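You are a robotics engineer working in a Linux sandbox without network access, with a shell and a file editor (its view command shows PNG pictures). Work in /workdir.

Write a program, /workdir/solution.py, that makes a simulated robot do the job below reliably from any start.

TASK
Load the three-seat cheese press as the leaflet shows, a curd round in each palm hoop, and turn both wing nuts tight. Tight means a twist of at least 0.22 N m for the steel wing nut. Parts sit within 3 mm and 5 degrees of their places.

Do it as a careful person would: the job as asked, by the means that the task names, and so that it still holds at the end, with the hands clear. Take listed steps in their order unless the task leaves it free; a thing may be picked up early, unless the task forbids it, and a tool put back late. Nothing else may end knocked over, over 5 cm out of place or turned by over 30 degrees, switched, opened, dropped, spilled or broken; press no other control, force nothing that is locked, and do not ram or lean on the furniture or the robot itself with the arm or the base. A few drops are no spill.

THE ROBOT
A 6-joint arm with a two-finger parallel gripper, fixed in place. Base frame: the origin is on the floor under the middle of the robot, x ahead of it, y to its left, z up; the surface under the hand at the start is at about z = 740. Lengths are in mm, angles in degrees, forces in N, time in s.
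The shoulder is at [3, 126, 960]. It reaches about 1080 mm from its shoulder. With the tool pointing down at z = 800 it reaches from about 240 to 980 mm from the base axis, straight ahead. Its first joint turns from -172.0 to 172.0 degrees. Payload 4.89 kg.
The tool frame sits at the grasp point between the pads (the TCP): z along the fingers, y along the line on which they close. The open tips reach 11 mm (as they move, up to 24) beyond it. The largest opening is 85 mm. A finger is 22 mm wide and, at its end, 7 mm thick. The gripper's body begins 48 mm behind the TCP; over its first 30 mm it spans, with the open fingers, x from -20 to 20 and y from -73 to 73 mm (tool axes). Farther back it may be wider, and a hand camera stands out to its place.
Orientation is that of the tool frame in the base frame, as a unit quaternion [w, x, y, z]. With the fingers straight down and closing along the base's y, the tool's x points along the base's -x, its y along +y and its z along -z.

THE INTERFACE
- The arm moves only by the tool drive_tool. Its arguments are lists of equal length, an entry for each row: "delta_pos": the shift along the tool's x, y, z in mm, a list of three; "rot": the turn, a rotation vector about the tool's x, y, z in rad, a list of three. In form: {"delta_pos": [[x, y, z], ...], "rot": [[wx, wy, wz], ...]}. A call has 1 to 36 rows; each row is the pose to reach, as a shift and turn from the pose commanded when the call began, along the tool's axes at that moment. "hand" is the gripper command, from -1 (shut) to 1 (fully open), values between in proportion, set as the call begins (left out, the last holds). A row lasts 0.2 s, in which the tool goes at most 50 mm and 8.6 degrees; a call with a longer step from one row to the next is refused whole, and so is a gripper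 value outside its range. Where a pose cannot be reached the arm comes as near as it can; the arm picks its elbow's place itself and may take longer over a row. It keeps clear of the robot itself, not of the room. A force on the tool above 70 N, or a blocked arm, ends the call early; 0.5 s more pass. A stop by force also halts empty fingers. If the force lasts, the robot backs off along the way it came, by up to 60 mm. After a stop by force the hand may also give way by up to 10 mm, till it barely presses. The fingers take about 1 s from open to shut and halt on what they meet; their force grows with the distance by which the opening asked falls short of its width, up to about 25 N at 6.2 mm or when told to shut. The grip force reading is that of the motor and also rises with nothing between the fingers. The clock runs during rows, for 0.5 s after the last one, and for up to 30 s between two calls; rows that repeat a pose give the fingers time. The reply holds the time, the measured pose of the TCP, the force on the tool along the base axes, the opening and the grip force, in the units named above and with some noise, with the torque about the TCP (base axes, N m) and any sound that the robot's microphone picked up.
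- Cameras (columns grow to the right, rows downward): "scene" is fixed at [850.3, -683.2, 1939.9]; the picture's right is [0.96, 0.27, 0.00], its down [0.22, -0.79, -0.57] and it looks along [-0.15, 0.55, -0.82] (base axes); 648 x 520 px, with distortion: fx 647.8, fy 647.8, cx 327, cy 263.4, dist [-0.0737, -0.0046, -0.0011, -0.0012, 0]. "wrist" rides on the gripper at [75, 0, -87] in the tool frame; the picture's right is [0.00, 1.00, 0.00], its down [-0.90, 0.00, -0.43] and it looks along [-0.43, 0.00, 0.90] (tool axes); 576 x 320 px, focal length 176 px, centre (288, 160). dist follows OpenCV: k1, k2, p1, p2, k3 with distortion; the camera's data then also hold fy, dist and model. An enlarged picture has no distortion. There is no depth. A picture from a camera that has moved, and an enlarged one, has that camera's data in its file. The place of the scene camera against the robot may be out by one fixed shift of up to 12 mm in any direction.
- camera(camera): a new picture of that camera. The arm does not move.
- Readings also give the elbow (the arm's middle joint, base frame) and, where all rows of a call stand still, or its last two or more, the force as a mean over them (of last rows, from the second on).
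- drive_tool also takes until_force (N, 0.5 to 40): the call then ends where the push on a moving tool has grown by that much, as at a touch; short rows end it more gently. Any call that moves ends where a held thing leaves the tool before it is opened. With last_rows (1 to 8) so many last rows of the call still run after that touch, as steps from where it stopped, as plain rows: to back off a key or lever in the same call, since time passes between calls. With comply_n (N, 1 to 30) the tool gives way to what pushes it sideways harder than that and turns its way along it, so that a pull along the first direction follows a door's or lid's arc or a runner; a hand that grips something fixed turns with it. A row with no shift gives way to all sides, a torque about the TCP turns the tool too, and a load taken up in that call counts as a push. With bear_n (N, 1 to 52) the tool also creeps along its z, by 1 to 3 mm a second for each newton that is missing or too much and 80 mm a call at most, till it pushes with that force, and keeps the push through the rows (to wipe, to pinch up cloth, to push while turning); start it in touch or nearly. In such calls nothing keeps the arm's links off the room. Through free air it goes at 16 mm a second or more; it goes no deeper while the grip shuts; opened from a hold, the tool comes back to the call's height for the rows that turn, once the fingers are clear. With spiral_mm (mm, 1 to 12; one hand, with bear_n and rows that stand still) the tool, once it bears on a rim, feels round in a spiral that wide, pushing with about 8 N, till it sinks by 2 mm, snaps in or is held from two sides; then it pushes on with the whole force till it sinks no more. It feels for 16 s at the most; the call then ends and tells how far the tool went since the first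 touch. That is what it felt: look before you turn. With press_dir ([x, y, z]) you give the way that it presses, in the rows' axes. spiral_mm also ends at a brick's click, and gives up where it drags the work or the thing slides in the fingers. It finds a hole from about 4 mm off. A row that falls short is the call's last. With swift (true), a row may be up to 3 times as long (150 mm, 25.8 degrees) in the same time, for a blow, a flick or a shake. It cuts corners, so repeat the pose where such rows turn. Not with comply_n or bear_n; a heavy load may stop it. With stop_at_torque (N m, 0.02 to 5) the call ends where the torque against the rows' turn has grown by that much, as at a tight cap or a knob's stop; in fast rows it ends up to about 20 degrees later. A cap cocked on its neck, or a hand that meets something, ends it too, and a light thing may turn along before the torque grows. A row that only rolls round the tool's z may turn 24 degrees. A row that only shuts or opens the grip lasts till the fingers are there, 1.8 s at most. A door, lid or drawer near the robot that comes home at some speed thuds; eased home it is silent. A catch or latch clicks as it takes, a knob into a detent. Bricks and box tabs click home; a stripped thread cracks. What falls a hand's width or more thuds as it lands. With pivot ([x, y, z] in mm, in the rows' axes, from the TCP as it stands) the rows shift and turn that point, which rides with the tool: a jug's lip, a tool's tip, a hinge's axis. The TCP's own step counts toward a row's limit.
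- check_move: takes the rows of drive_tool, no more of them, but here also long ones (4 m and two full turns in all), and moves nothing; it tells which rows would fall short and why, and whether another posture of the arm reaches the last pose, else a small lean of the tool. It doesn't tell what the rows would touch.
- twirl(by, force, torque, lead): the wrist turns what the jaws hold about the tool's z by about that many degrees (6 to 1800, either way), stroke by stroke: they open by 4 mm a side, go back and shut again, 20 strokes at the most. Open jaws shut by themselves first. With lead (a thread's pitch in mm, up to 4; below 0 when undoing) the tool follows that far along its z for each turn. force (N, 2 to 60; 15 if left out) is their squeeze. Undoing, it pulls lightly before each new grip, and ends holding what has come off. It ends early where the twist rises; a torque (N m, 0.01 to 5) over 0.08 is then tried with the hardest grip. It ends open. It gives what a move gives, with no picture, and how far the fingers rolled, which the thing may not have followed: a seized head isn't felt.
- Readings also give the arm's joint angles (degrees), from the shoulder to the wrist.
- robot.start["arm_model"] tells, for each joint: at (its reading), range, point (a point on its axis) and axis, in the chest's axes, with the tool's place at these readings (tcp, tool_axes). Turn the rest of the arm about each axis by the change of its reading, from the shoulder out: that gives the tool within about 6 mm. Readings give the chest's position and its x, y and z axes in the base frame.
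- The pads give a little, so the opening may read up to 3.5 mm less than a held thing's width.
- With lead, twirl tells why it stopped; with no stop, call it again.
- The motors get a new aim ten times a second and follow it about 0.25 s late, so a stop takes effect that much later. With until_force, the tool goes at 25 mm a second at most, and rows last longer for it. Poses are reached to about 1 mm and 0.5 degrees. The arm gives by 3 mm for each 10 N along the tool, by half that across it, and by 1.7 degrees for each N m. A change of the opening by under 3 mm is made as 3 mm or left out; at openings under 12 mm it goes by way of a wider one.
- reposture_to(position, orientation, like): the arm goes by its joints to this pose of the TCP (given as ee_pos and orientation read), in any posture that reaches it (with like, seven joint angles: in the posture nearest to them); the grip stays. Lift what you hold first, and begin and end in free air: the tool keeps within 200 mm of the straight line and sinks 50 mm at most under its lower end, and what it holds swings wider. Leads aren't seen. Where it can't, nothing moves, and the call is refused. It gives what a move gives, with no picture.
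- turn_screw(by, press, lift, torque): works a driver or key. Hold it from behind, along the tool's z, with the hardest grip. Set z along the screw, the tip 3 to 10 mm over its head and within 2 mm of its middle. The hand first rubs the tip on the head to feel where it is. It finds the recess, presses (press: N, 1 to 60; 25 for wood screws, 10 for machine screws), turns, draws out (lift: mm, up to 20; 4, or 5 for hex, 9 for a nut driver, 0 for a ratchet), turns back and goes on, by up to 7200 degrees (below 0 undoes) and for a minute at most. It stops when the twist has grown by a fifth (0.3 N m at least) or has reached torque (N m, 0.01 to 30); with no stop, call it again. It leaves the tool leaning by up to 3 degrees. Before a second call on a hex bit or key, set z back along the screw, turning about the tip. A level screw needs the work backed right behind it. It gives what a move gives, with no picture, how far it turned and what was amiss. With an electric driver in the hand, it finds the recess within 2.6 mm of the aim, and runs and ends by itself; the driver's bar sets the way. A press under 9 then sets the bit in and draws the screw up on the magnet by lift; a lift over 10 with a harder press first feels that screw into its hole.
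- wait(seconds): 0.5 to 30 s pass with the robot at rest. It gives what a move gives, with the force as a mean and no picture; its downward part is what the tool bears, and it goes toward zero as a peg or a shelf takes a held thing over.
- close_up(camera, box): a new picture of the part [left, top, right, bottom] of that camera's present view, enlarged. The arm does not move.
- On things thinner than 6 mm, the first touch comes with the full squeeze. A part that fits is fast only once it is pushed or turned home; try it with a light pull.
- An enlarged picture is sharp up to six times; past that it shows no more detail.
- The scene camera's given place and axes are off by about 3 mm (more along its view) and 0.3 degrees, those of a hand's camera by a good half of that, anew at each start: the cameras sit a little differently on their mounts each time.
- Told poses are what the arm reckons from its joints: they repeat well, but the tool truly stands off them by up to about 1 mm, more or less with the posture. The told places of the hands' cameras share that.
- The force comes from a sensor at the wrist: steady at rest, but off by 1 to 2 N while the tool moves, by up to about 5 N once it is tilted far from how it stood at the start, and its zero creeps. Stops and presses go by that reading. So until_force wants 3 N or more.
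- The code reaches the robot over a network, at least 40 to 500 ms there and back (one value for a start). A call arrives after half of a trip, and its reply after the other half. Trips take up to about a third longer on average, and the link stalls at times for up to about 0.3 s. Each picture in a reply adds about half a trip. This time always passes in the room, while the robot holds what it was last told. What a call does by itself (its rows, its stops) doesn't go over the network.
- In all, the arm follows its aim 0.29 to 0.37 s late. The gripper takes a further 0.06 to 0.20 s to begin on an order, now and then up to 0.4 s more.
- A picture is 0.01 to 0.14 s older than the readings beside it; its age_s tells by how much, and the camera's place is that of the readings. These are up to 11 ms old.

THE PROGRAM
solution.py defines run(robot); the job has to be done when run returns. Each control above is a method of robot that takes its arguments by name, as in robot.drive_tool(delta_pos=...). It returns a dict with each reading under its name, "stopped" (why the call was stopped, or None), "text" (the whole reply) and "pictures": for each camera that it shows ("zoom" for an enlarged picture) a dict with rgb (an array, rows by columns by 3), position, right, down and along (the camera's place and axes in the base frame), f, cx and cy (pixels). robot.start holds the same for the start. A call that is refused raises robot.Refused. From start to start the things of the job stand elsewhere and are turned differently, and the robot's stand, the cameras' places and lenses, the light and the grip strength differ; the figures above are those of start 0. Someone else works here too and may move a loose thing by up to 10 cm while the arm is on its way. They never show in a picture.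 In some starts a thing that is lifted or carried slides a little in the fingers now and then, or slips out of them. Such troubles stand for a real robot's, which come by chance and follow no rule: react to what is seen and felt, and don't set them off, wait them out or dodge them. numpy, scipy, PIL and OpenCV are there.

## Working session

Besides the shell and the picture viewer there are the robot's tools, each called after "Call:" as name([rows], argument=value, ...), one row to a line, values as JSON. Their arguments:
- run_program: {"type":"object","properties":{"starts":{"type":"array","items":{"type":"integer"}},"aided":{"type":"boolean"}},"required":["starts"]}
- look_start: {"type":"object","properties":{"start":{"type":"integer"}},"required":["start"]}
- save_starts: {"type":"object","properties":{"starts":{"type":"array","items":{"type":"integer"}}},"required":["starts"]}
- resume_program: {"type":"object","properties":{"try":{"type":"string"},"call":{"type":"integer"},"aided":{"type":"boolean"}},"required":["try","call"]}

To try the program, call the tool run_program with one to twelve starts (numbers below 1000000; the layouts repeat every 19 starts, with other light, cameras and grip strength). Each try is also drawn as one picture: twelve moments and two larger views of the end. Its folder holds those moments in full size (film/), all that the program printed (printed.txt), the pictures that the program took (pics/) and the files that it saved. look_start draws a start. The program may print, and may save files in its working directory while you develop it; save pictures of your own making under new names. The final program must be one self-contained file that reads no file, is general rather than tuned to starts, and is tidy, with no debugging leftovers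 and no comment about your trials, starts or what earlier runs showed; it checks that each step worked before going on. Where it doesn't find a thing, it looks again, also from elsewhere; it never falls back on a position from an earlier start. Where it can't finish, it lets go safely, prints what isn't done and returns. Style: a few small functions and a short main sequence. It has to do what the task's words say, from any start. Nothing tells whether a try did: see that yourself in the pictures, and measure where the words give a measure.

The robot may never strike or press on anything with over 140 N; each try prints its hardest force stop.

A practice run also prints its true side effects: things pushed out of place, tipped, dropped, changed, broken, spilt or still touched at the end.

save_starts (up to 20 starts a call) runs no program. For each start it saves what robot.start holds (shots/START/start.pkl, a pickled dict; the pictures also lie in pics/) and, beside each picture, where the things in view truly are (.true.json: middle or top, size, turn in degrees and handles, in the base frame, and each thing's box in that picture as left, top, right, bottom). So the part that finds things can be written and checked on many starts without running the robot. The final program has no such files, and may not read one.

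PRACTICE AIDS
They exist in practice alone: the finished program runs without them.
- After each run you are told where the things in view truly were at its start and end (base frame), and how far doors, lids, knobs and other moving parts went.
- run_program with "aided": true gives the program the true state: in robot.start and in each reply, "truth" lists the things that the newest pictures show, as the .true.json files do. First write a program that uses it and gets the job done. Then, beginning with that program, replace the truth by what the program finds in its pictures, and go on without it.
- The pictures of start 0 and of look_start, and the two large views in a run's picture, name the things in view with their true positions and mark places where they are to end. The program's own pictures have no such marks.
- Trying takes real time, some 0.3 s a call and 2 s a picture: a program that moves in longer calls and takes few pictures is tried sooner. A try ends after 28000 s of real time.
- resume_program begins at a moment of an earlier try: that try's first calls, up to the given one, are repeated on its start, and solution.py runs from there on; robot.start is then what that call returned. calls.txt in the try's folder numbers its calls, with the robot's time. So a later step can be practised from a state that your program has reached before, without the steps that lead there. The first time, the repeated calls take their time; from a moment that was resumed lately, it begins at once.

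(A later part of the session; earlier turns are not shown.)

```bash
cd /workdir; cat src/a_geom.py src/b_arm.py
```

```text
"""Loads the three-seat cheese press and tightens its wing nuts. Units: mm, degrees, N, N m.

The wrist camera surveys the table, and the parts are found by fitting their outlines to its pictures.
They go on in the leaflet's order: hoops, curds, followers, beam, collars, nuts. Each is looked at before
it is taken and after it is let go, and lowered by feel. The nuts are tightened by the twist at the wrist.
"""
from contextlib import suppress
from dataclasses import dataclass
from typing import NamedTuple

import cv2
import numpy as np
from scipy import ndimage
from scipy.spatial.transform import Rotation

TABLE = 740.0
CRUISE = TABLE + 205          # a height of the TCP that clears the loaded press
SEATS = (-80.0, 0.0, 80.0)    # along the bed, from its middle
STUDS = (-130.0, 130.0)
STUD_TOP = 129.3              # above the table


class Mishap(Exception):
    """Something went amiss; the step is worth another try."""


class Trouble(Exception):
    """A step that could not be brought off."""


# ---------------------------------------------------------------- poses (4 x 4 matrices)

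def shift(x=0.0, y=0.0, z=0.0):
    pose = np.eye(4)
    pose[:3, 3] = x, y, z
    return pose


def spin(axis, degrees):
    pose = np.eye(4)
    pose[:3, :3] = Rotation.from_euler(axis, degrees, degrees=True).as_matrix()
    return pose


def moved(pose, points):
    return np.asarray(points, float) @ pose[:3, :3].T + pose[:3, 3]


def turn_between(a, b):
    return Rotation.from_matrix(a[:3, :3].T @ b[:3, :3]).as_rotvec()


def heading(vector):
    return np.degrees(np.arctan2(vector[1], vector[0]))


def tilt_of(pose):
    return np.degrees(np.arccos(np.clip(pose[2, 2], -1, 1)))


def apart(a, b):
    return np.hypot(*(a[:2, 3] - b[:2, 3]))


def raised(pose, by):
    return shift(z=by) @ pose


def at_height(pose, z):
    return raised(pose, z - pose[2, 3])


DOWN = spin('y', 180)
inverse = np.linalg.inv


def attitude(yaw, lean=0.0):
    """Fingers down with the camera behind as seen along yaw; a lean swings the tips forward."""
    return spin('z', yaw) @ spin('y', -lean) @ DOWN


def tip(opening):
    """How far the fingertips reach beyond the TCP."""
    return np.sqrt(57.15 ** 2 - (opening / 2 - 4.9) ** 2) - 32.0


# ---------------------------------------------------------------- the arm

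class Arm:
    """Straight moves, long moves and the gripper, in the base frame."""
    SIDE, WRIST, OFFSET = 133.7, 242.0, 100.0    # the wrist's distance from the arm's plane, the TCP and the forearm
    LEFT, RIGHT = 120.0, 105.0                   # how far it swings clear of the robot's body
    STAND = (185.0, 150.0, 815.0)                # the stand's top corner at the front left

    def __init__(self, robot):
        self.robot = robot
        self.hub = np.add(robot.start['chest position'], robot.start['arm_model']['point'][0])
        self.held = None    # the part in the fingers and its pose in the tool frame
        self.note(robot.start)

    def note(self, reply):
        self.reply = reply
        self.pose = shift(*reply['ee_pos'])
        self.pose[:3, :3] = Rotation.from_quat(np.roll(reply['orientation'], -1)).as_matrix()
        self.opening = reply['grip_width']
        return reply

    def bearing(self, pose):
        return heading(pose[:2, 3] - self.hub[:2])

    def posture(self, pose):
        """A pose as swing, wrist radius, TCP height, pitch, roll and turn of the last joint."""
        wrist = pose[:3, 3] - self.WRIST * pose[:3, 2] - self.hub
        out = np.sqrt(max(wrist[0] ** 2 + wrist[1] ** 2 - self.SIDE ** 2, 1.0))
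        swing = (heading(wrist) - heading((out, self.SIDE)) + 180) % 360 - 180
        hand = Rotation.from_matrix((spin('z', -swing) @ pose @ DOWN)[:3, :3])
        return np.r_[swing, out, pose[2, 3], hand.as_euler('YXZ', degrees=True)]

    def winding(self, pose=None):
        """The last joint's turn at a pose, or else the present one."""
        return self.posture(self.pose if pose is None else pose)[5]

    def pose_of(self, posture):
        swing, out, z, *hand = posture
        pose = shift(*self.hub) @ spin('z', swing) @ shift(out, self.SIDE) @ spin('YXZ', hand) @ DOWN
        return at_height(pose @ shift(z=self.WRIST), z)

    def bounds(self, posture):
        """The least and greatest wrist radius; on the left, the robot's body keeps the upper arm from leaning back."""
        swing, _, z, pitch, sway, _ = posture
        pitch, sway, back = np.radians([pitch, sway, np.interp(swing, (15, 36, 70, 120), (-50, -15, -14, 4))])
        rise = z - self.hub[2] + self.WRIST * np.cos(pitch) * np.cos(sway) + self.OFFSET * np.sin(pitch)
        spans, rises = (185, 806, 392), (rise, rise, rise - 425 * np.cos(back))
        near, far, forearm = np.sqrt(np.maximum(np.square(spans) - np.square(rises), 0))
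        offset = self.OFFSET * np.cos(pitch)
        return max(offset + near, offset + forearm + 425 * np.sin(back), 215), offset + far

    def within(self, posture):
        """The pose of a posture, moved as far as it takes to be within reach."""
        swing, out, *rest = posture
        least, most = self.bounds(posture)
        return self.pose_of([np.clip(swing, 1 - self.RIGHT, self.LEFT - 1), np.clip(out, least + 1, most - 1), *rest])

    def reaches(self, pose, spare=0.0):
        swing, out, *_, roll = posture = self.posture(pose)
        least, most = self.bounds(posture)
        return least + spare < out < most - spare and -self.RIGHT < swing < self.LEFT and abs(roll) < 171

    def works_at(self, pose, spare=0.0):
        """Tells whether the arm reaches a pose and can come to it from above."""
        return self.reaches(pose, spare) and self.reaches(at_height(pose, CRUISE), spare)

    def links(self, pose):
        """Points under the end of the forearm and the link that joins it to the wrist."""
        swing, _, _, pitch = self.posture(pose)[:4]
        wrist = shift(*moved(pose, (0, 0, -self.WRIST))) @ spin('z', swing)
        joint = wrist @ shift(*moved(spin('y', pitch), (-self.OFFSET, 0, 0)))
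        link, forearm = box((-40, 0, 40), range(-185, 61, 35), (-48,)), box((-80, -120), (-165, -130, -95), (-35,))
        return moved(joint, np.vstack([link, forearm]))

    def carried(self):
        """The held part, where it now is."""
        part, hold = self.held
        return Part(part.name, self.pose @ hold)

    def let_go(self):
        """Notes that the held part has left the fingers here."""
        if self.held:
            self.held[0].pose = self.carried().pose
            self.held = None

    def drive(self, poses, **options):
        """Runs through the poses; tells whether a stop that was asked for came."""
        feeling = options.keys() - {'hand'}
        for first in range(0, len(poses), 36):
            rows, opening = poses[first:first + 36], self.opening
            try:
                stop = self.note(self.robot.drive_tool(
                    delta_pos=[(inverse(self.pose) @ row)[:3, 3].tolist() for row in rows],
                    rot=[turn_between(self.pose, row).tolist() for row in rows], **options))['stopped']
            except self.robot.Refused as refusal:
                raise Mishap(f'a move was refused: {refusal}') from None
            trace('drive', self, rows[-1], options)  #dbg
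            if 'left the tool' in (stop or '') or self.held and self.reply['grip_force'] < 0.7:
                self.note(self.robot.wait(seconds=1))
                if abs(self.opening - opening) > 2.5 or self.reply['grip_force'] < 0.7:
                    self.let_go()
                raise Mishap('a part has slipped')
            if stop and (not feeling or 'blocked' in stop or 'limit' in stop):
                raise Mishap(stop)
            if stop:
                return True
            if not feeling and np.linalg.norm((self.pose - rows[-1])[:3, 3]) > 8:
                raise Mishap('the arm fell short')
        return False

    @staticmethod
    def line(start, end, step=45.0, turn=8.0):
        """Poses along a straight line, at most a step and a turn apart."""
        way, rotation = end[:3, 3] - start[:3, 3], turn_between(start, end)
        count = int(max(np.linalg.norm(way) / step, np.degrees(np.linalg.norm(rotation)) / turn)) + 1
        poses = [shift(*(way * k / count)) @ start for k in range(1, count + 1)]
        for k, pose in enumerate(poses, 1):
            pose[:3, :3] = start[:3, :3] @ Rotation.from_rotvec(rotation * k / count).as_matrix()
        return poses

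    def go(self, pose, step=40.0):
        self.drive(self.line(self.pose, pose, step))

    def route(self, pose, height, reach=560):
        """Poses at a height from over the hand to over a pose; on the way the wrist draws in to a reach."""
        stations = [self.posture(at_height(end, height)) for end in (self.pose, self.pose, pose, pose)]
        for station in stations[1:3]:
            station[1] = np.clip(station[1], 300, reach)
        postures = stations[:1]
        for a, b in zip(stations, stations[1:]):
            count = int(np.abs((b - a) / (1.2, 15, 15, 2, 2, 3)).max() + 0.9)
            postures += [a + (b - a) * k / count for k in range(1, count + 1)]
        return [self.within(posture) for posture in postures]

    def follow(self, route, pose, step=42.0, opening=0):
        """Rises to a route, follows it and sinks to a pose, without cutting those two corners."""
        rows = self.line(self.pose, route[0], step) + route[:1]
        for here, ahead in zip(route, route[1:]):
            if len(self.line(rows[-1], ahead, step, 7.5)) > 1:
                rows += self.line(rows[-1], here, step)
        rows += self.line(rows[-1], route[-1], step) + route[-1:] + self.line(route[-1], pose, step)
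        self.drive(rows, **({'hand': opening / 42.5 - 1} if opening else {}))

    def roll(self, by, step=22.0, **options):
        """Turns the hand about its own axis, clockwise from above; tells whether a stop came."""
        angles = np.linspace(0, by, int(abs(by) / step) + 2)[1:]
        return self.drive([self.pose @ spin('z', angle) for angle in angles], **options)

    def rise(self):
        self.go(self.within(self.posture(at_height(self.pose, max(CRUISE, self.pose[2, 3])))))

    def grip(self, opening):
        self.note(self.robot.drive_tool(delta_pos=[[0, 0, 0]] * 2, rot=[[0, 0, 0]] * 2, hand=opening / 42.5 - 1))
        trace('grip', self, self.pose, opening)  #dbg

    def lower(self, pose, slow_at, force=4.0):
        """Sinks to a pose, creeping near the given heights; tells whether something was touched."""
        heights = [self.pose[2, 3]]
        while heights[-1] > pose[2, 3]:
            near = min(abs(heights[-1] - 1 - z) for z in slow_at)
            heights.append(max(heights[-1] - np.clip(near / 2, 1.2, 5.0), pose[2, 3]))
        rows = [at_height(pose, z) for z in heights]
        return self.drive(self.line(self.pose, rows[0]) + rows[1:], until_force=force)
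```

```bash
cd /workdir; cat src/c_plan.py src/d_fit.py
```

```text
# ---------------------------------------------------------------- the parts

def ring(radius, z, x=0.0):
    angles = np.arange(40) * np.pi / 20
    return np.column_stack([x + radius * np.cos(angles), radius * np.sin(angles), np.full(40, z)])


def box(xs, ys, zs):
    return np.stack(np.meshgrid(xs, ys, zs), -1).reshape(-1, 3).astype(float)


def drum(radius, low, high, bevel):
    return np.vstack([ring(radius - bevel, low), ring(radius, low + bevel),
                      ring(radius, high - bevel), ring(radius - bevel, high)])


def plank(x, y, high, bevel):
    return np.vstack([box((bevel - x, x - bevel), (bevel - y, y - bevel), (0, high)),
                      box((-x, x), (-y, y), (bevel, high - bevel))])


WING = np.array([(x, y, z) for x, z in ((10.4, 1.4), (22, 13), (23, 20.7), (19, 25), (13, 23), (6.6, 13))
                 for y in (-2.1, 2.1)])
PETAL = [(2, 0, 21), (11.6, -3.2, 21), (23, 0, 21), (11.6, 3.2, 21)]
PETALS = [moved(spin('z', turn), PETAL) for turn in range(0, 360, 60)]
# the convex pieces of each shape; seat and stud are details of the bed, and face is the top of a curd
SOLIDS = {
    'bed': [plank(152, 55, 28, 1)],
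    'seat': [ring(32.5, 28)],
    'stud': [drum(4, 107, STUD_TOP, 0.5)],
    'beam': [plank(150, 16, 20, 0.4)],
    'board': [plank(105, 40, 10, 0.5)],
    'follower': [drum(25.5, 0, 14, 1), drum(12.5, 13, 36, 1)],
    'hoop': [drum(29.6, 0, 43.6, 1.5)],
    'curd': [drum(25, 0, 29.8, 3.6)],
    'face': [ring(21.9, 30)],
    'collar': [drum(12.9, 0, 11.5, 1.1)],
    'nut': [np.vstack([ring(10, 0), ring(7.5, 13)]), WING, WING * (-1, 1, 1)],
}
# further edges that show from above
MARKS = {
    'bed': [moved(shift(seat), petal) for seat in SEATS for petal in PETALS],
    'seat': PETALS,
    'hoop': [ring(27.5, 43.2)],
    'beam': [ring(5.5, 19, stud) for stud in STUDS],
    'follower': [ring(12.2, 35.6)],
    'collar': [ring(5.9, 11.8), ring(12.6, 11)],
    'nut': [ring(4.1, 13), ring(7.5, 13)],
}


class Kind(NamedTuple):
    count: int
    half: tuple      # half sizes of the footprint, before it is rounded out
    round: float
    height: float
    tint: tuple      # colour against the table, as log ratios of red and blue to green
    tilts: tuple     # those in which it can rest, the usual one first

    @property
    def oblong(self):
        return self.half[0] > 0

    @property
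    def slab(self):
        return self.half[1] > 0


KINDS = {
    'bed': Kind(1, (152, 55), 0, 28, (0.40, -0.35), (0,)),
    'seat': Kind(0, (0, 0), 32.5, 28, (0.40, -0.35), (0,)),
    'stud': Kind(0, (0, 0), 4, STUD_TOP, (0.13, -0.10), (0,)),
    'beam': Kind(1, (150, 16), 0, 20, (0.43, -0.19), (0, 90)),
    'board': Kind(1, (105, 40), 0, 10, (0.14, -0.13), (0,)),
    'follower': Kind(3, (0, 0), 25.5, 36, (0.33, -0.37), (0, 20, 90, 120, 180)),
    'hoop': Kind(3, (0, 0), 29.5, 44, (0.23, -0.35), (0, 20, 90)),
    'curd': Kind(3, (0, 0), 25, 30, (0.16, -0.18), (0, 20, 90)),
    'face': Kind(0, (0, 0), 22, 30, (0.16, -0.18), (0,)),
    'collar': Kind(2, (0, 0), 13, 12, (0.32, -0.53), (0, 25, 90)),
    'nut': Kind(2, (13, 0), 10, 25, (0.13, -0.10), (103, 0)),
}


def rests(name, tilts, levels=(0,), yaws=None):
    """The poses in which a part can rest at these levels, with its middle over the origin."""
    poses = []
    for tilt in tilts:
        pose = spin('x', tilt) @ shift(z=-KINDS[name].height / 2)
        pose = raised(pose, TABLE - moved(pose, np.vstack(SOLIDS[name]))[:, 2].min())
        if yaws is not None:
            turns = yaws
        elif tilt % 180:
            turns = range(0, 360, 45 if tilt < 45 else 15)
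        else:
            turns = range(0, 180, 10) if KINDS[name].oblong else (0,)
        poses += [raised(spin('z', turn) @ pose, level) for level in levels for turn in turns]
    return poses


@dataclass(eq=False)
class Part:
    """A thing and its pose: origin in the middle of its base, z along its axis."""
    name: str
    pose: np.ndarray
    loaded: bool = False

    @property
    def kind(self):
        return KINDS[self.name]

    @property
    def lying(self):
        return tilt_of(self.pose) > 45

    @property
    def middle(self):
        return self.pose @ shift(z=self.kind.height / 2)

    @property
    def points(self):
        return moved(self.pose, np.vstack(SOLIDS[self.name]))

    @property
    def top(self):
        return self.points[:, 2].max()

    @property
    def bottom(self):
        return self.points[:, 2].min()

    @property
    def shell(self):
        """Points that leave no wide gaps round the part's lower edge."""
        x, y = self.kind.half
        return moved(self.pose, box(np.linspace(-x, x, 21), (-y, y), (0,))) if y else self.points[::3]

    def overlaps(self, other):
        return self.name == other.name and np.linalg.norm((self.middle - other.middle)[:3, 3]) < 20

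    def gap(self, points):
        """Distance of points from the upright prism round the part; a follower has its knob, the bed its studs."""
        middle = self.middle
        local = moved(inverse(shift(*middle[:3, 3]) @ spin('z', heading(middle[:, 0]))), points)
        out = np.abs(local[..., :2]) - self.kind.half
        beside = np.linalg.norm(np.maximum(out, 0), axis=-1) + np.minimum(out.max(-1), 0) - self.kind.round
        gap = np.maximum(beside, points[..., 2] - self.top)
        if self.name == 'follower' and tilt_of(self.pose) < 5:
            gap = np.maximum(gap, np.minimum(beside + 13, points[..., 2] - self.pose[2, 3] - 14))
        if self.name == 'bed':
            stud = np.hypot(np.abs(local[..., 0]) - STUDS[1], local[..., 1]) - 10
            gap = np.minimum(gap, np.maximum(stud, points[..., 2] - TABLE - STUD_TOP))
        return gap


def hand_points(opening):
    """Points on the outside of the fingers, and of the hand behind them, in the tool frame."""
    end, pad = tip(opening), opening / 2
    fingers = [(x, side * (pad + y), end - back) for x in (-11, 0, 11) for side in (-1, 1)
               for y, back in ((0, 0), (7, 0), (12, 11), (12, 22), (22, 37))]
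    body = [(x, y, z) for x, z in ((-20, -48), (20, -48), (-25, -80), (25, -80))
            for y in np.linspace(-1, 1, 9) * (63 + opening / 8)]
    body += [(x, y, z) for x in (-67, -45, 60, 80, 97) for y in (-20, 0, 20) for z in (-82, -120)]
    body += [(r * np.cos(a), r * np.sin(a), z) for r, z in ((42, -95), (45, -160), (62, -215), (62, -290))
             for a in np.arange(12) * np.pi / 6]
    return np.array(fingers), np.array(body)

# ---------------------------------------------------------------- fitting shapes to pictures

FAINT = 0.015    # the weakest gradient that counts as an edge


def hand_solids(opening):
    """The convex pieces of the hand that block the wrist camera's view."""
    end, pad = tip(opening), opening / 2
    finger = [box((-12, 12), (pad - 0.5, pad + 9), (end - 38, end + 0.5)),
              np.vstack([box((-8, 8), (pad + 6, pad + 12), (end - 12,)),
                         box((-20, 20), (pad + 4, pad + 28), (end - 40,)),
                         box((-20, 20), (15, 76), (-50, -78))])]
    return finger + [solid * (1, -1, 1) for solid in finger] + [box((-37, 37), (-30, 30), (-52, -78))]


class View:
    """A picture of the wrist camera, with the means to hold shapes against it."""

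    def __init__(self, picture, eye):
        self.eye, self.opening = eye, eye.arm.opening
        self.told = camera_pose(picture)
        self.tool = self.told @ inverse(eye.mount)
        self.f, self.centre = picture['f'], np.array([picture['cx'], picture['cy']]) - 0.5
        light = np.log(picture['rgb'].astype(np.float32) + 10)
        self.image = np.dstack([light[..., 0] - light[..., 1], light[..., 2] - light[..., 1], light[..., 1]])
        self.open = np.zeros(light.shape[:2], np.float32)
        self.open[2:-2, 2:-2] = 1
        for solid in hand_solids(self.opening):
            self.hide(moved(self.tool, solid))
        self.cache = {}

    @property
    def camera(self):
        return self.told @ self.eye.error

    def project(self, points):
        camera = self.camera
        local = (points - camera[:3, 3]) @ camera[:3, :3]
        return self.centre + self.f * local[..., :2] / np.maximum(local[..., 2:], 10)

    def scale(self, pose):
        """Pixels to a millimetre at a pose."""
        return self.f / max((inverse(self.told) @ pose)[2, 3], 10)

    def hide(self, solid):
        cv2.fillConvexPoly(self.open, cv2.convexHull(self.project(solid).astype(np.int32)), 0)

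    @staticmethod
    def sample(image, pixels):
        pixels = np.atleast_3d(pixels.astype(np.float32).T).T if pixels.ndim < 3 else pixels.astype(np.float32)
        return cv2.remap(image, pixels, None, cv2.INTER_LINEAR)

    def edges(self, blur):
        """Colour gradients as strength and doubled direction."""
        blur = max(round(blur * 2) / 2, 0.8)
        if blur not in self.cache:
            smooth = cv2.GaussianBlur(self.image * np.float32([2, 2, 1]), (0, 0), blur)
            dy, dx = (slope * blur for slope in np.gradient(smooth, axis=(0, 1)))
            self.cache[blur] = np.dstack([(dx * dx + dy * dy).sum(2), (dx * dx - dy * dy).sum(2), (2 * dx * dy).sum(2)])
        return self.cache[blur]

    def grain(self, blur):
        """Edge directions, about 1 long on any clear edge, and where the picture is open."""
        key = 'grain', max(round(blur * 2) / 2, 0.8)
        if key not in self.cache:
            edges = self.edges(blur)
            near = cv2.GaussianBlur(edges[..., 0], (0, 0), 1.5 * key[1])
            weight = self.open / (0.5 * edges[..., 0] + near * 0.8 + FAINT ** 2)
            self.cache[key] = np.dstack([edges[..., 1] * weight, edges[..., 2] * weight, self.open])
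        return self.cache[key]

    def tint(self, name):
        """How well each pixel has the colour of a part."""
        if name not in self.cache:
            self.cache[name] = likeness(cv2.blur(self.image, (3, 3)) - self.eye.ground, name) * self.open
        return self.cache[name]

    def outline(self, name, pose, count, marks=True):
        """A shape's edge points in its own frame, their normals in the picture, and how many are outer ones."""
        loops = []
        for solid in SOLIDS[name]:
            pixels = self.project(moved(pose, solid)).astype(np.float32)
            loops.append(solid[cv2.convexHull(pixels, returnPoints=False)[:, 0]])
        solids = len(loops)
        sight = self.told[:3, 3] - pose[:3, 3]
        if marks and sight @ pose[:3, 2] > 0.5 * np.linalg.norm(sight):
            loops += MARKS.get(name, [])
        loops = [np.vstack([loop, loop[:1]]) for loop in loops]
        drawn = [self.project(moved(pose, loop)) for loop in loops]
        sides = [np.diff(line, axis=0) for line in drawn]
        runs = [np.r_[0, np.cumsum(np.hypot(*side.T) + 1e-9)] for side in sides]
        pitch = sum(run[-1] for run in runs) / count
        points, normals = [], []
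        for k, (loop, side, run) in enumerate(zip(loops, sides, runs)):
            at = np.arange(pitch * (k * 0.618 % 1), run[-1] - 1e-6, pitch)
            i = np.searchsorted(run, at, 'right') - 1
            length = (run[i + 1] - run[i])[:, None]
            share = (at - run[i])[:, None] / length
            pixels, keep = drawn[k][i] + share * side[i], np.ones(len(at), bool)
            for other in range(solids) if k < solids else ():
                if other != k:
                    offset = pixels[:, None] - drawn[other][:-1]
                    keep &= (sides[other][:, 0] * offset[..., 1] < sides[other][:, 1] * offset[..., 0]).any(1)
            points.append((loop[i] + share * (loop[i + 1] - loop[i]))[keep])
            normals.append((side[i][:, ::-1] * (1, -1) / length)[keep])
        return np.vstack(points), np.vstack(normals), sum(map(len, points[:solids]))

    def trace(self, name, pose, reach, marks=True):
        """Model points, their normals, and the pixels of the best edges within reach."""
        points, normals, _ = self.outline(name, pose, 320 if name in ('bed', 'beam') else 140, marks)
        pixels = self.project(moved(pose, points))
        shown = self.sample(self.open, pixels)[0] > 0.99
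        points, normals, pixels = points[shown], normals[shown], pixels[shown]
        if len(points) < 8:
            return points[:0], normals[:0], pixels[:0]
        span = max(reach * self.scale(pose), 2.5)
        steps = np.linspace(-span, span, 2 * int(span * 2) + 1)
        edges = self.sample(self.edges(span / 8), pixels[:, None] + steps[:, None] * normals[:, None])
        cosine, sine = doubled(normals)
        across = edges[..., 1] * cosine[:, None] + edges[..., 2] * sine[:, None]
        strength = np.sqrt(np.maximum(across, 0))
        peak = (strength >= ndimage.maximum_filter1d(strength, 3, axis=1)) & (across > 0.6 * edges[..., 0])
        peak[:, [0, -1]] = False
        merit = peak * strength * np.exp(-(steps / span) ** 2)
        best = merit.argmax(1)
        rows = np.arange(len(best))
        around = strength[rows[:, None], np.clip(best[:, None] + (-1, 0, 1), 0, len(steps) - 1)]
        vertex = 0.5 * (around[:, 0] - around[:, 2]) / np.minimum(around @ (1, -2, 1), -1e-9)
        found = merit[rows, best] > FAINT / 2
        hits = pixels + (steps[best] + np.clip(vertex, -0.5, 0.5) * (steps[1] - steps[0]))[:, None] * normals
        return points[found], normals[found], hits[found]

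    def misses(self, pose, traced):
        """How far the traced points of a shape in this pose lie from their edges, in mm."""
        points, normals, hits = traced
        return ((self.project(moved(pose, points)) - hits) * normals).sum(1) / self.scale(pose)


def doubled(normals):
    """Cosine and sine of twice the angle of each normal."""
    return normals[:, 0] ** 2 - normals[:, 1] ** 2, 2 * normals.prod(1)


def likeness(colours, name):
    """From 0 to 1, how near colours are to that of a part."""
    tint = np.float32(KINDS[name].tint)
    depth = np.clip(colours[..., :2] @ tint / (tint @ tint), 0.95, 1.3)
    spread = 0.06 + 0.16 * np.hypot(*tint)
    return np.exp(-np.square(colours[..., :2] - depth[..., None] * tint).sum(-1) / spread ** 2)


def camera_pose(picture):
    pose, axes = shift(*picture['position']), np.column_stack([picture['right'], picture['down'], picture['along']])
    pose[:3, :3] = Rotation.from_matrix(axes).as_matrix()
    return pose


def nudge(values):
    """The small pose made of three shifts and three turns."""
    pose = shift(*values[:3])
    pose[:3, :3] = Rotation.from_rotvec(values[3:], degrees=True).as_matrix()
    return pose


def match(views, name, poses, reach, step=2.0):
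    """Slides each pose over the table, scoring its outline's edges and the colour within. Returns scores and poses."""
    grid = np.arange(-(reach // step), reach // step + 1) * step
    slides = box(grid, grid, (0,))
    results = []
    for pose in poses:
        edges = colour = shown = 0.0
        for view in views:
            points, normals, outer = view.outline(name, pose, 72, name != 'bed')
            pixels, scale = view.project(moved(pose, points) + slides[:, None]), view.scale(pose)
            grain = view.sample(view.grain(0.5 * step * scale), pixels)
            cosine, sine = doubled(normals)
            edges += (grain[..., 0] @ cosine + grain[..., 1] @ sine) / len(points)
            colour += view.sample(view.tint(name), (pixels - 2.5 * scale * normals)[:, :outer:2]).mean(1)
            shown += grain[..., 2].mean(1)
        shown = np.maximum(shown + 0.1, 0.7)
        scores = edges / shown * np.minimum(0.25 + 1.25 * colour / shown, 1)
        results.append((scores.max(), shift(*slides[scores.argmax()]) @ pose))
    return results


def solve(misses, play, start, scale):
    """Robust Gauss-Newton; play is how far each value is expected to stray from 0."""
    values, free = np.array(start, float), np.flatnonzero(play)
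    for _ in range(3):
        miss = misses(values)
        slopes = np.column_stack([(misses(values + 0.01 * np.eye(len(play))[k]) - miss) / 0.01 for k in free])
        weight = 1 / (scale ** 2 + miss ** 2) / 4
        prior = 1 / np.square(play)[free]
        values[free] -= np.linalg.solve((slopes.T * weight) @ slopes + np.diag(prior),
                                        (slopes.T * weight) @ miss + prior * values[free])
    return values


def fit(views, name, pose, play, reaches=(3, 2, 1.2), axes=np.eye(4), marks=True):
    """Pulls a pose onto the edges. Play is along and about the axes."""
    frame = axes.copy()
    frame[:3, 3] = moved(pose, (0, 0, KINDS[name].height / 2))
    local, values = inverse(frame) @ pose, np.zeros(6)

    def misses(trial):
        placed = frame @ nudge(trial) @ local
        return np.concatenate([view.misses(placed, traced) for view, traced in zip(views, traces)])

    for reach in reaches:
        traces = [view.trace(name, frame @ nudge(values) @ local, reach, marks) for view in views]
        values = solve(misses, np.array(play, float), values, reach / 4)
    return frame @ nudge(values) @ local


def calibrate(eye, views, pose):
    """Finds how the wrist camera really sits, from pictures of the bed from all sides. Returns the bed's pose."""
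    values = np.zeros(12)

    def misses(trial):
        eye.error = nudge(trial[6:])
        return np.concatenate([view.misses(pose @ nudge(trial[:6]), traced) for view, traced in zip(views, traces)])

    turned = [pose @ spin('z', turn) for turn in range(-3, 4)]
    poses = [max(match([view], 'bed', turned, 24, 3), key=lambda result: result[0])[1] for view in views]
    for reach in (12, 12, 9, 7, 5, 3, 2, 2, 1.5, 1.2):
        traces = [view.trace('bed', seen, reach, reach <= 2) for view, seen in zip(views, poses)]
        values = solve(misses, np.array([20, 20, 0, 0, 0, 5, 4, 4, 6, 0.5, 0.5, 0.5]), values, reach / 4)
        eye.error, poses = nudge(values[6:]), [pose @ nudge(values[:6])] * len(views)
    return poses[0]
```

```bash
cd /workdir; cat src/e_chart.py src/f_eye.py
```

```text
def odds(part, others):
    """A weight for a pose: less for an unusual tilt, and for one that floats or sinks into something."""
    tilt, points = tilt_of(part.pose), part.points
    others = [other for other in others if other.kind.slab >= part.kind.slab]    # the beam shoves small parts aside
    gap = min((other.gap(points).min() for other in others if apart(other.pose, part.pose) < 350), default=99)
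    borne = points[:, 2].min() < TABLE + 3 or gap < 3
    leaning = min(abs(tilt - rest) for rest in (0, 90, 103, 120, 180)) > 0.01
    weight = (0.85 if gap < 5 else 0.7) if leaning else 1.0 if round(tilt) in (0, part.kind.tilts[0]) else 0.9
    return weight * (1.0 if borne and gap > -5 else 0.6)


def ranked(name, results, others=None):
    """Scores and poses, best first; with the other parts given, weighted by their odds."""
    if others is not None:
        results = [(score * odds(Part(name, pose), others), pose) for score, pose in results]
    return sorted(results, key=lambda result: -result[0])


def recognise(views, name, poses, reach, others=()):
    """The best of the poses after sliding and fitting, as score and pose."""
    fitted = []
    for _, pose in ranked(name, match(views, name, poses, reach), others)[:4]:
        turn = 10 if KINDS[name].oblong or 1 < tilt_of(pose) < 179 else 0
        fitted.append(fit(views, name, pose, (5, 5, 0, 0, 0, turn)))
        if len(fitted) < 4 and name not in ('bed', 'board'):
            fitted.append(fit(views, name, pose, (5, 5, 5, 8, 8, turn), (4, 3, 2, 1.2)))
    return ranked(name, match(views, name, fitted, 0, 1.2), others)[0]


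class Chart:
    """The table from above, pieced together from the nearest views."""
    CELL = 3.0
    WARM = 0.22    # a cell this much redder than the table is something else

    def __init__(self, views):
        self.views, self.eye = views, views[0].eye
        spots = np.array([view.told[:2, 3] for view in views])
        self.low = spots.min(0) - 620
        self.cells = self.grid(*(np.arange(low, high, self.CELL) for low, high in zip(self.low, spots.max(0) + 620)))
        image = weights = 0.0
        for view, spot in zip(views, spots):
            pixels = view.project(self.cells)
            nearness = np.exp(-np.square((self.cells[..., :2] - spot) / 100).sum(2))
            weight = (view.sample(view.open, pixels) > 0.99) * nearness
            image, weights = image + view.sample(view.image, pixels) * weight[..., None], weights + weight
        self.seen = weights > 0
        image = np.float32(image / np.maximum(weights, 1e-300)[..., None])
        if self.eye.ground is None:
            blue = (image[..., 1] - image[..., 0])[self.seen]
            self.eye.ground = np.median(image[self.seen][blue > 0.5 * np.percentile(blue, 90)], 0)
        self.colours = cv2.GaussianBlur(image, (0, 0), 0.7) - self.eye.ground
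        self.warm = self.colours[..., 0] - self.colours[..., 1]

    @staticmethod
    def grid(xs, ys):
        return np.stack(np.meshgrid(xs, ys, [TABLE + 12], indexing='ij'), -1)[:, :, 0]

    def cover(self, outlines, margin):
        """The cells within a margin of convex outlines."""
        mask = np.ones(self.seen.shape, np.uint8)
        mask[0, 0] = 0
        for outline in outlines:
            corners = np.int32((outline[:, :2] - self.low) / self.CELL + 0.5)
            cv2.fillConvexPoly(mask, cv2.convexHull(corners[:, ::-1].copy()), 0)
        return self.depth(mask) <= margin

    def mark_bounds(self, parts):
        """Notes each cell's distance from the end of the bare table, and from what stands on it or behind it."""
        rims = cv2.morphologyEx(self.colours[..., 2], cv2.MORPH_TOPHAT, disc(3))
        other = (self.warm > self.WARM) | (rims > 0.15) | ~self.seen
        other &= ~self.cover([part.points for part in parts], 12)
        labels, _ = ndimage.label(other, np.ones((3, 3)))
        long = [k for k, (rows, columns) in enumerate(ndimage.find_objects(labels), 1)
                if np.hypot(rows.stop - rows.start, columns.stop - columns.start) * self.CELL > 110]
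        table, hub = self.eye.table[:, 0], self.eye.arm.hub[:2]
        other = np.isin(labels, long)
        behind = self.cover([hub + np.vstack([1.6 * (table - hub), 12 * (table - hub)])], 0)
        offsets = self.cells[..., :2] - hub
        radii, rays = np.linalg.norm(offsets, axis=2), np.int32(heading(offsets.T).T * 2 + 360)
        tall, top = other & behind & (radii > 420), self.cover([table], 0)
        self.leaflet = self.foot(tall & top & self.seen)
        # of a shiny thing, which mirrors the table, only the front rim may show
        beyond = radii - ndimage.minimum(np.where(tall, radii, np.inf), rays, range(721))[rays]
        tall |= (beyond > 0) & (beyond < 200)
        self.bare, self.clear = self.depth(top & ~other & ~tall), self.depth(~tall) - np.minimum(self.depth(tall), 30)

    def depth(self, mask):
        return cv2.distanceTransform(np.uint8(mask), cv2.DIST_L2, 5) * self.CELL

    def foot(self, mask):
        """The pose of the leaflet's foot, a straight edge of the largest thing in the mask, or None."""
        labels, count = ndimage.label(cv2.morphologyEx(np.uint8(mask), cv2.MORPH_OPEN, disc(8)))
        if not count:
            return None
        cells = self.cells[labels == np.bincount(labels[labels > 0]).argmax()]
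        yaws = heading(cells.mean(0) - self.eye.arm.hub) + np.arange(-45, 46)
        depths = cells @ np.array([spin('z', yaw)[:3, 0] for yaw in yaws]).T
        fronts = depths < depths.min(0) + 3 * self.CELL
        best = fronts.sum(0).argmax()
        edge = cells[fronts[:, best]]
        return shift(*edge.mean(0)[:2], TABLE) @ spin('z', yaws[best]) if 250 < len(edge) < 450 else None

    def read(self, layer, points):
        cells = np.int32(np.clip((points[..., :2] - self.low) / self.CELL, 0, np.array(layer.shape) - 1))
        return layer[cells[..., 0], cells[..., 1]]

    def gap(self, points):
        """Distance of points from the tall things, of which the leaflet leans away."""
        gap = self.read(self.clear, points)
        if self.leaflet is None:
            return gap
        x, y, z = np.moveaxis(moved(inverse(self.leaflet), points), -1, 0)
        return np.where((np.abs(y) < 290) & (x < 135), np.maximum(gap, 0.45 * z - 0.89 * x - 8), gap)

    def peaks(self, name, parts):
        """Likely places of a part beside the known ones, each with its yaw."""
        kind = KINDS[name]
        heat = likeness(self.colours, name)
        if name == 'nut':
            light = np.uint8(np.clip(self.colours[..., 2] * 60 + 128, 0, 255))
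            heat = np.minimum(cv2.absdiff(light, cv2.medianBlur(light, 15)), 24) * np.clip(self.warm, 0.02, 0.2)
        free = self.seen & ~self.cover([part.points for part in parts], 0 if kind.slab else 5)
        if not kind.slab:
            free &= cv2.dilate(cv2.erode(np.uint8((self.warm > self.WARM) & free), disc(15)), disc(18)) == 0
        free &= self.depth(self.cover([self.eye.table[:, 0]], 0)) > 15
        size = (kind.half[0] + kind.round + 20) // self.CELL
        span, radius, responses = np.arange(-size, size + 1) * self.CELL, kind.round + kind.half[0] / 2, []
        for yaw in range(0, 180, 4) if kind.slab else (0,):
            local = np.abs(moved(spin('z', -yaw), self.grid(span, span)))[..., :2]
            out = (local - kind.half).max(2) if kind.slab else np.linalg.norm(local, axis=2) - radius
            inner, outer = out < 0, (out > 5) & (out < 15)
            kernel = np.float32(inner / inner.sum() - 0.7 * outer / outer.sum())
            responses.append(cv2.filter2D(np.float32(heat * free), -1, kernel))
        best, yaws = np.max(responses, 0), 4 * np.argmax(responses, 0)
        tops = np.argwhere((best == ndimage.maximum_filter(best, 25 if kind.slab else 9)) & (best > 0.02) & free)
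        tops = tops[np.argsort(-best[tuple(tops.T)])[:30 if name == 'nut' else kind.count + 5]]
        return [(self.cells[i, j], yaws[i, j]) for i, j in tops if self.facing(self.cells[i, j])]

    def facing(self, spot):
        """The nearest views that show a spot."""
        views = [view for view in self.views if view.sample(view.open, view.project(spot[None])).min() > 0.9]
        return sorted(views, key=lambda view: np.linalg.norm(view.told[:3, 3] - spot))[:3]


def disc(radius):
    return cv2.getStructuringElement(cv2.MORPH_ELLIPSE, (2 * radius + 1, 2 * radius + 1))

# ---------------------------------------------------------------- looking

def table_points(picture, joints=()):
    """Points of the blue table top that a picture shows, leaving out the robot's blue joint caps."""
    camera, centre = camera_pose(picture), (picture['cx'], picture['cy'])
    light = np.log(cv2.blur(picture['rgb'].astype(np.float32), (5, 5)) + 10)
    blue = light[..., 2] - light[..., 0]
    mask = np.uint8(blue > max(0.4 * np.percentile(blue, 90), 0.1))
    for joint in joints:
        joint = moved(inverse(camera), joint)
        scale = picture['f'] / max(joint[2], 200)
        cv2.circle(mask, np.int32(centre + scale * joint[:2]), int(200 * scale), 0, -1)
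    labels, _ = ndimage.label(cv2.morphologyEx(mask, cv2.MORPH_OPEN, np.ones((7, 7))))
    pixels = np.argwhere(labels == np.bincount(labels[labels > 0], minlength=2)[1:].argmax() + 1)[:, ::-1]
    rays = np.column_stack([(pixels - centre) / picture['f'], np.ones(len(pixels))]) @ camera[:3, :3].T
    return np.float32(camera[:2, 3] + rays[:, :2] * (TABLE - camera[2, 3]) / np.minimum(rays[:, 2:], -0.2))


class Eye:
    """The wrist camera, and the places from which it overlooks the table."""

    def __init__(self, arm):
        start = arm.robot.start
        self.arm, self.lens = arm, start['pictures']['wrist']
        self.mount, self.error, self.ground = inverse(arm.pose) @ camera_pose(self.lens), np.eye(4), None
        joints = np.add(start['chest position'], start['arm_model']['point'])
        seen = table_points(start['pictures']['scene'], joints), table_points(self.lens)
        self.table = cv2.convexHull(np.vstack(seen))

    def inside(self, pose):
        """How far a pose is inside the table's outline."""
        return cv2.pointPolygonTest(self.table, pose[:2, 3].tolist(), True)

    def picture(self, window):
        reply = self.arm.robot.close_up(camera='wrist', box=[int(round(edge)) for edge in window])
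        keep(self, reply)  #dbg
        return reply['pictures']['zoom']

    def zoom(self, points, margin):
        """A view of the points with a margin round them."""
        local = moved(inverse(self.arm.pose @ self.mount @ self.error), points)
        scale = self.lens['f'] / np.maximum(local[:, 2:], 20)
        pixels = local[:, :2] * scale + (self.lens['cx'], self.lens['cy'])
        size = np.array(self.lens['rgb'].shape[1::-1])
        low = np.clip((pixels - margin * scale).min(0), 0, size * 5 / 6)
        high = np.clip((pixels + margin * scale).max(0), low + size / 12, size)
        return View(self.picture([*low, *high]), self)

    def stations(self):
        """High poses well inside the table's outline, and so clear of the walls, by their bearing."""
        for swing in range(-140, 141, 2):
            for out in (570, 510, 630, 450, 690):
                spot = shift(*self.arm.hub[:2], TABLE + 410) @ spin('z', swing) @ shift(out)
                pose = spot @ attitude(-90, -8) @ shift(-40)
                if self.inside(spot) > 115 and self.arm.reaches(pose):
                    yield swing, pose
                    break

    def sweep(self, spacing=20):
        """Views of the whole table; each may show more of it, and so open up further stations."""
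        views, now = {}, self.arm.bearing(self.arm.pose)
        while True:
            options = []
            for swing, pose in self.stations():
                gap = min((abs(swing - done) for done in views), default=spacing)
                if gap > spacing / 2:
                    options.append((abs(gap - spacing) / 4 + abs(swing - now) / 10, swing, pose))
            if not options:
                break
            _, now, pose = min(options)
            self.arm.follow(self.arm.route(pose, pose[2, 3], 700), pose, opening=85)
            TAG[0] = 'survey'  #dbg
            picture = self.picture([140, 0, 500, 185])
            self.table = cv2.convexHull(np.vstack([self.table[:, 0], table_points(picture)]))
            views[now] = View(picture, self)
        if not views:
            raise Trouble('the table is not to be seen')
        return list(views.values())

    def align(self, bed):
        """Takes the camera's mounting error, and the bed's pose, from views all round the bed."""
        views = []
        for turn in (-150, -60, 30, 120):
            pose = at_height(shift(*bed.pose[:2, 3]), CRUISE) @ attitude(self.arm.bearing(bed.pose) + turn) @ shift(-20)
            self.arm.follow(self.arm.route(pose, CRUISE if views else self.arm.pose[2, 3], 900 if views else 600), pose)
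            TAG[0] = 'calib'  #dbg
            views.append(self.zoom(bed.points, 15))
        bed.pose = calibrate(self, views, bed.pose)
```

```bash
cd /workdir; cat src/f_sight.py src/t_log.py stage_beam.py
```

```text
class Bench:
    """Finds the parts, keeps track of them, and moves the hand between them."""

    def __init__(self, arm):
        self.arm, self.eye, self.chart, self.parts = arm, Eye(arm), None, []
        self.doubts = []    # places where a part was thought to be and was not

    def named(self, name):
        return [part for part in self.parts if part.name == name]

    def beside(self, part):
        return [other for other in self.parts if other is not part]

    @property
    def bed(self):
        return self.named('bed')[0]

    def survey(self):
        """Finds the parts and the tall things round them; with parts missing, looks again from other places."""
        views = []
        for spacing in (20, 13, 9):
            views += self.eye.sweep(spacing)
            if not self.named('bed') and self.find(Chart(views), 'bed', 1):
                self.eye.align(self.bed)
            self.chart = Chart(views)
            for name, kind in KINDS.items():
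                if self.named('bed') and len(self.named(name)) < kind.count:
                    self.find(self.chart, name, kind.count - len(self.named(name)), usual=spacing == 20)
            missing = [name for name, kind in KINDS.items() if len(self.named(name)) < kind.count and name != 'board']
            if not missing:
                self.chart.mark_bounds(self.parts)
                return
        raise Trouble('not to be found: ' + ', '.join(missing))

    def find(self, chart, name, count, usual=True, least=0.33):
        """Adds up to so many further parts of a kind; tells whether there was one."""
        tilts = KINDS[name].tilts[:1 if usual else None]
        tries = [(spot, rests(name, tilts, yaws=yaw + np.arange(-3, 4, 1.5) if KINDS[name].slab else None), 14)
                 for spot, yaw in chart.peaks(name, self.parts)]
        supports = [part for part in self.parts if part.kind.slab and not KINDS[name].slab]
        for support in self.named('board') * (name == 'curd') if usual else supports:
            tiles = box(*(np.arange(-200, 201, 50),) * 2, (0,)) + support.middle[:3, 3]
            poses = rests(name, tilts, (support.top - TABLE,)) + rests(name, (20,))
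            tries += [(spot, poses, 25) for spot in tiles[support.gap(tiles) < 35] if chart.facing(spot)]
        coarse = []
        for spot, poses, reach in tries:
            results = match(chart.facing(spot), name, [shift(*spot[:2]) @ pose for pose in poses], reach)
            coarse += [(score, pose, spot) for score, pose in ranked(name, results, self.parts)[:1]]
        fine = []
        for _, pose, spot in ranked(name, coarse)[:count + 4]:
            score, pose = recognise(chart.facing(spot), name, [pose], 2, self.parts)
            fine.append((score * 0.75 ** sum(map(Part(name, pose).overlaps, self.doubts)), pose))
        known = len(self.parts)
        for score, pose in ranked(name, fine):
            part = Part(name, pose)
            if score > least and len(self.parts) < known + count and not any(map(part.overlaps, self.named(name))):
                say('  found', name, round(score, 2), np.round(pose[:3, 3], 1), round(tilt_of(pose)))  #dbg
                self.parts.append(part)
        return len(self.parts) > known

    def search(self, part):
        """Looks for a part that is not where it was: round that place first, then all over the table."""
        say('  search', part.name, np.round(part.pose[:3, 3]))  #dbg
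        views = []
        for turn in (-45, 45):
            self.hover(part.middle, self.arm.bearing(part.pose) + turn, TABLE + 270, 85)
            TAG[0] = 'search ' + part.name  #dbg
            views.append(self.eye.zoom(part.points, 150))
        self.parts.remove(part)
        if not (self.find(Chart(views), part.name, 1, False, 0.45) or
                any(self.find(Chart(self.eye.sweep(spacing)), part.name, 1, False) for spacing in (18, 11))):
            raise Trouble(f'a {part.name} is lost')
        self.doubts.append(part)

    def look(self, part, reach):
        """Refines a loose part's pose from where the hand is; tells whether it is there."""
        TAG[0] = 'far ' + part.name  #dbg
        view, middle, others = self.eye.zoom(part.points, reach + 10), part.middle, self.beside(part)
        levels = [0] + [other.top - TABLE for other in others
                        if other.kind.slab and other.gap(at_height(middle, TABLE)[:3, 3]) < reach]
        yaws = heading(middle[:, 0]) + np.arange(-6, 7, 2) if part.kind.slab else None
        poses = [shift(*middle[:2, 3]) @ pose for pose in rests(part.name, part.kind.tilts, levels, yaws)]
        score, pose = recognise([view], part.name, poses + [part.pose], reach, others)
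        say('  look', part.name, round(score, 2), np.round(pose[:3, 3], 1), 'tilt', round(tilt_of(pose)), 'moved', round(apart(pose, part.pose), 1), truth_error(Part(part.name, pose)))  #dbg
        there = score > 0.4 and not any(map(Part(part.name, pose).overlaps, others))
        if there:
            part.pose = pose
        return there

    def shows(self, part):
        """Tells whether a part is seen where it is thought to be."""
        TAG[0] = 'under ' + part.name  #dbg
        score, _ = match([self.eye.zoom(part.points, 12)], part.name, [part.pose], 2.4, 1.2)[0]
        say('  shows', part.name, round(score, 2))  #dbg
        return score > 0.38

    def look_at_bed(self, reach):
        """Refines the bed's pose from high up, and moves what is loaded along with it; tells whether it is there."""
        bed, loaded = self.bed, [part for part in self.parts if part.loaded]
        TAG[0] = 'over bed'  #dbg
        view, pose = self.eye.zoom(bed.points, reach + 12), bed.pose
        if self.arm.held:
            view.hide(self.arm.carried().points)
        if reach:
            turned = [pose @ spin('z', turn) for turn in np.arange(-30, 31, 1.5)]
            _, pose = ranked('bed', match([view], 'bed', turned, reach, 3))[0]
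        else:
            for part in loaded:
                view.hide(part.points)
        pose = fit([view], 'bed', pose, (4, 4, 0, 0, 0, 2), (7, 5, 3), marks=False)
        score, pose = match([view], 'bed', [fit([view], 'bed', pose, (2, 2, 0, 0, 0, 1), (2, 1.2))], 0)[0]
        say('  bed', round(score, 2), np.round((inverse(bed.pose) @ pose)[:2, 3], 1), round(heading((inverse(bed.pose) @ pose)[:, 0]), 2), truth_error(Part('bed', pose)))  #dbg
        if score > 0.42:
            change = pose @ inverse(bed.pose)
            for part in loaded + [bed]:
                part.pose = change @ part.pose
        return score > 0.42

    def find_bed(self):
        """Goes high over the bed and takes its pose afresh."""
        self.arm.rise()
        for turn in (90, 0):
            across = heading(self.bed.pose[:, 0]) + turn
            across += 180 * (np.cos(np.radians(across - self.arm.bearing(self.bed.pose))) < 0)
            self.hover(self.bed.pose, across, TABLE + 280)
            if self.look_at_bed(0) or self.look_at_bed(120):
                return
        raise Trouble('the bed is not to be seen')

    def look_in_hand(self):
        """Corrects the held part's place in the fingers, where they leave enough of it in view."""
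        part, hold = self.arm.held
        if part.kind.oblong:
            return
        TAG[0] = 'held ' + part.name  #dbg
        view, tool, play = self.eye.zoom(self.arm.carried().points, 10), self.arm.pose, (2, 0.5, 3, 0.5, 1.5, 0)
        poses = [fit([view], part.name, tool @ shift(z=slid) @ hold, play, axes=tool) for slid in (0, 5)]
        score, pose = ranked(part.name, match([view], part.name, poses, 0, 1.2))[0]
        slid = (inverse(tool) @ Part(part.name, pose).middle - Part(part.name, hold).middle)[:3, 3]
        say('  held', part.name, round(score, 2), np.round(slid, 1), round(tilt_of(pose), 1), truth_error(Part(part.name, pose)))  #dbg
        if score < 0.3:
            raise Mishap(f'the {part.name} is not in the fingers as it was')
        self.arm.held = part, shift(slid[0], 0, slid[2]) @ hold

    def seated(self, name, pose):
        """The pose of a part that is seen to sit at its place, or None. Of a curd, only the top face shows."""
        TAG[0] = 'done ' + name  #dbg
        view, name = self.eye.zoom(Part(name, pose).points, 12), name.replace('curd', 'face')
        turns = range(0, 180, 6) if name == 'nut' else (0,)
        _, seen = ranked(name, match([view], name, [pose @ spin('z', turn) for turn in turns], 2.4, 1.2))[0]
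        seen = fit([view], name, seen, (2, 2, 0, 0, 0, 10 * (name == 'nut')), (2, 1.2))
        score, _ = match([view], name, [seen], 0, 1.2)[0]
        free = fit([view], name, seen, (2, 2, 3, 3, 3, 3))  #dbg
        say('  seated', name, round(score, 2), np.round((seen - pose)[:2, 3], 1), round(heading((inverse(pose) @ seen)[:, 0]), 1), 'free', np.round((free - pose)[:3, 3], 1), round(tilt_of(free), 1), truth_error(Part(name, seen)))  #dbg
        return seen if score > 0.38 and apart(seen, pose) < 4.5 else None

    def room(self, poses, opening, target=None, hold=None):
        """For each pose, the least distance from the hand, and the target if held, to anything else."""
        fingers, body = hand_points(opening)
        load = [] if hold is None else [Part(target.name, hold).shell]
        points = np.array([moved(pose, np.vstack([body, fingers, *load])) for pose in poses])
        links = np.array([self.arm.links(pose) for pose in poses])
        gaps = [part.gap(points[:, :len(body)] if part is target else points) for part in self.parts]
        gaps += [part.gap(links) for part in self.parts]
        gaps += [(points - self.arm.STAND).max(2), points[:, :len(body), 2] - TABLE + 5]
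        known = np.hstack(gaps).min(1)
        overhead = np.maximum(self.chart.gap(links), links[..., 2] - TABLE - 190)
        charted = np.hstack([self.chart.gap(points), overhead]).min(1)
        # the parts still count where the chart leaves no room
        return np.minimum(known + 1.5 * np.minimum(charted, 0), charted)

    def plan(self, pose, opening=0, height=CRUISE):
        """The cost and the route with the most room; a load is carried no higher than it has to be."""
        arm, (part, hold) = self.arm, self.arm.held or (None, None)
        heights = [height]
        if part and height <= CRUISE:
            hang = max(end[2, 3] - Part(part.name, end @ hold).bottom for end in (arm.pose, pose))
            heights = [TABLE + hang + over for over in (30, 58, 100, 155)]
        options = []
        for level, height in enumerate(heights):
            for detour, reach in enumerate((900, 680, 560, 450)):
                route = arm.route(pose, height, reach)
                lack = np.maximum(14 - self.room(route[::2], max(arm.opening, opening), part, hold), 0)
                beyond = not all(map(arm.reaches, route[::4]))
                options.append((lack @ lack + 1e4 * beyond + 8 * level + detour, route))
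                if not lack.any():
                    break
        return min(options, key=lambda option: option[0])

    def travel(self, pose, opening=0, height=CRUISE):
        cost, route = self.plan(pose, opening, height)
        say('  travel cost', round(cost), 'height', round(route[0][2, 3] - TABLE))  #dbg
        self.arm.follow(route, pose, 34 if self.arm.held else 42, opening)

    def hover(self, pose, yaw, height=CRUISE, opening=0):
        """Brings the hand over a pose, or as near as its reach and the tall things allow."""
        arm, outward = self.arm, self.arm.bearing(pose)
        over = shift(*pose[:2, 3], height) @ spin('z', outward)
        options = [arm.within(arm.posture(over @ shift(ahead) @ attitude(turn)))
                   for ahead in sorted(range(-240, 121, 40), key=abs) for turn in (yaw - outward, 0)]
        options = [option for option in options if arm.reaches(option)]
        merits = np.minimum(self.room(options, opening or arm.opening), 15)
        self.travel(options[np.argmax(merits)], opening, height)

import pickle, builtins
TRACE=open('trace.txt','w')
def say(*a):
    builtins.print(*a,file=TRACE,flush=True)
LOG = []
TAG=['survey']
def trace(tag, arm, goal, options):
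    r=arm.reply
    extra={k:v for k,v in r.items() if k not in ('stopped','text','time_s','ee_pos','orientation','wrist_force','wrist_torque','grip_width','grip_force','joint angles','elbow','chest position','chest axes','truth','pictures','mean force','arm_model') and not k.startswith(('joints allow','stopped in'))}
    e=(arm.pose-goal)[:3,3]
    say(f"    t={r['time_s']} p={r['ee_pos']} e={np.round(e,1).tolist()} F={r['wrist_force']} T={r['wrist_torque']} w={r['grip_width']} gf={r['grip_force']} q6={r['joint angles'][6]} {options or ''} {(r['stopped'] or '')[:70]} {str(extra or '')[:150]}")
def keep(eye, reply):
    pic=reply['pictures']['zoom']
    p={k:v for k,v in pic.items() if k!='rgb'}; p['png']=cv2.imencode('.png',pic['rgb'][:,:,::-1])[1]
    LOG.append(dict(tag=TAG[0],pic=p,pose=eye.arm.pose.copy(),opening=eye.arm.opening,truth=reply.get('truth'),time=eye.arm.reply['time_s'],table=eye.table,error=eye.error))
    say('    pic',len(LOG)-1,TAG[0])
def dump():
    pickle.dump(LOG,open('log.pkl','wb'))
def truth_error(part):
    T=[t for t in (LOG[-1]['truth'] or []) if part.name.replace('face','curd') in t['name']] if LOG else []
    if not T: return ''
    m=part.middle[:3,3].copy()
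    if part.name=='bed': m[2]=805
    t=min(T,key=lambda t:np.linalg.norm(t['centre']-m))
    return f"ERR {np.round(m-t['centre'],1)} ttilt {t['tilt']} dyaw {round((heading(part.pose[:,0])-t['yaw']+90)%180-90) if part.kind.half[0] else ''}"

def run(robot):
    np.set_printoptions(suppress=True)
    bench = Bench(Arm(robot)); press = Press(bench); arm, hand = bench.arm, press.hand
    try:
        bench.survey()
        for gap, turn in ((3, 0), (8, 0), (11, 0), (8, 3)):
            for _ in range(6):
                try:
                    hand.fetch('beam')
                    press.go_beside(SLOTS[9])
                    now = inverse(bench.bed.pose) @ arm.carried().pose
                    goal = bench.bed.pose @ shift(0, np.sign(now[1, 3]) * (71 + gap), 29) @ spin('z', turn + 180 * (now[0, 0] < 0))
                    arm.go(goal @ inverse(arm.held[1]))
                    arm.let_go(); arm.grip(42); arm.note(robot.wait(seconds=1)); arm.rise()
                    say('  DROPPED', gap)
                    break
                except Mishap as mishap:
                    print('mishap', mishap); say('  MISHAP', mishap); hand.recover()
        hand.fetch('beam'); hand.set_aside()
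        print('beam fetched')
    except (Trouble, Mishap) as trouble:
        print('Stopped', trouble)
    finally:
        dump()
```

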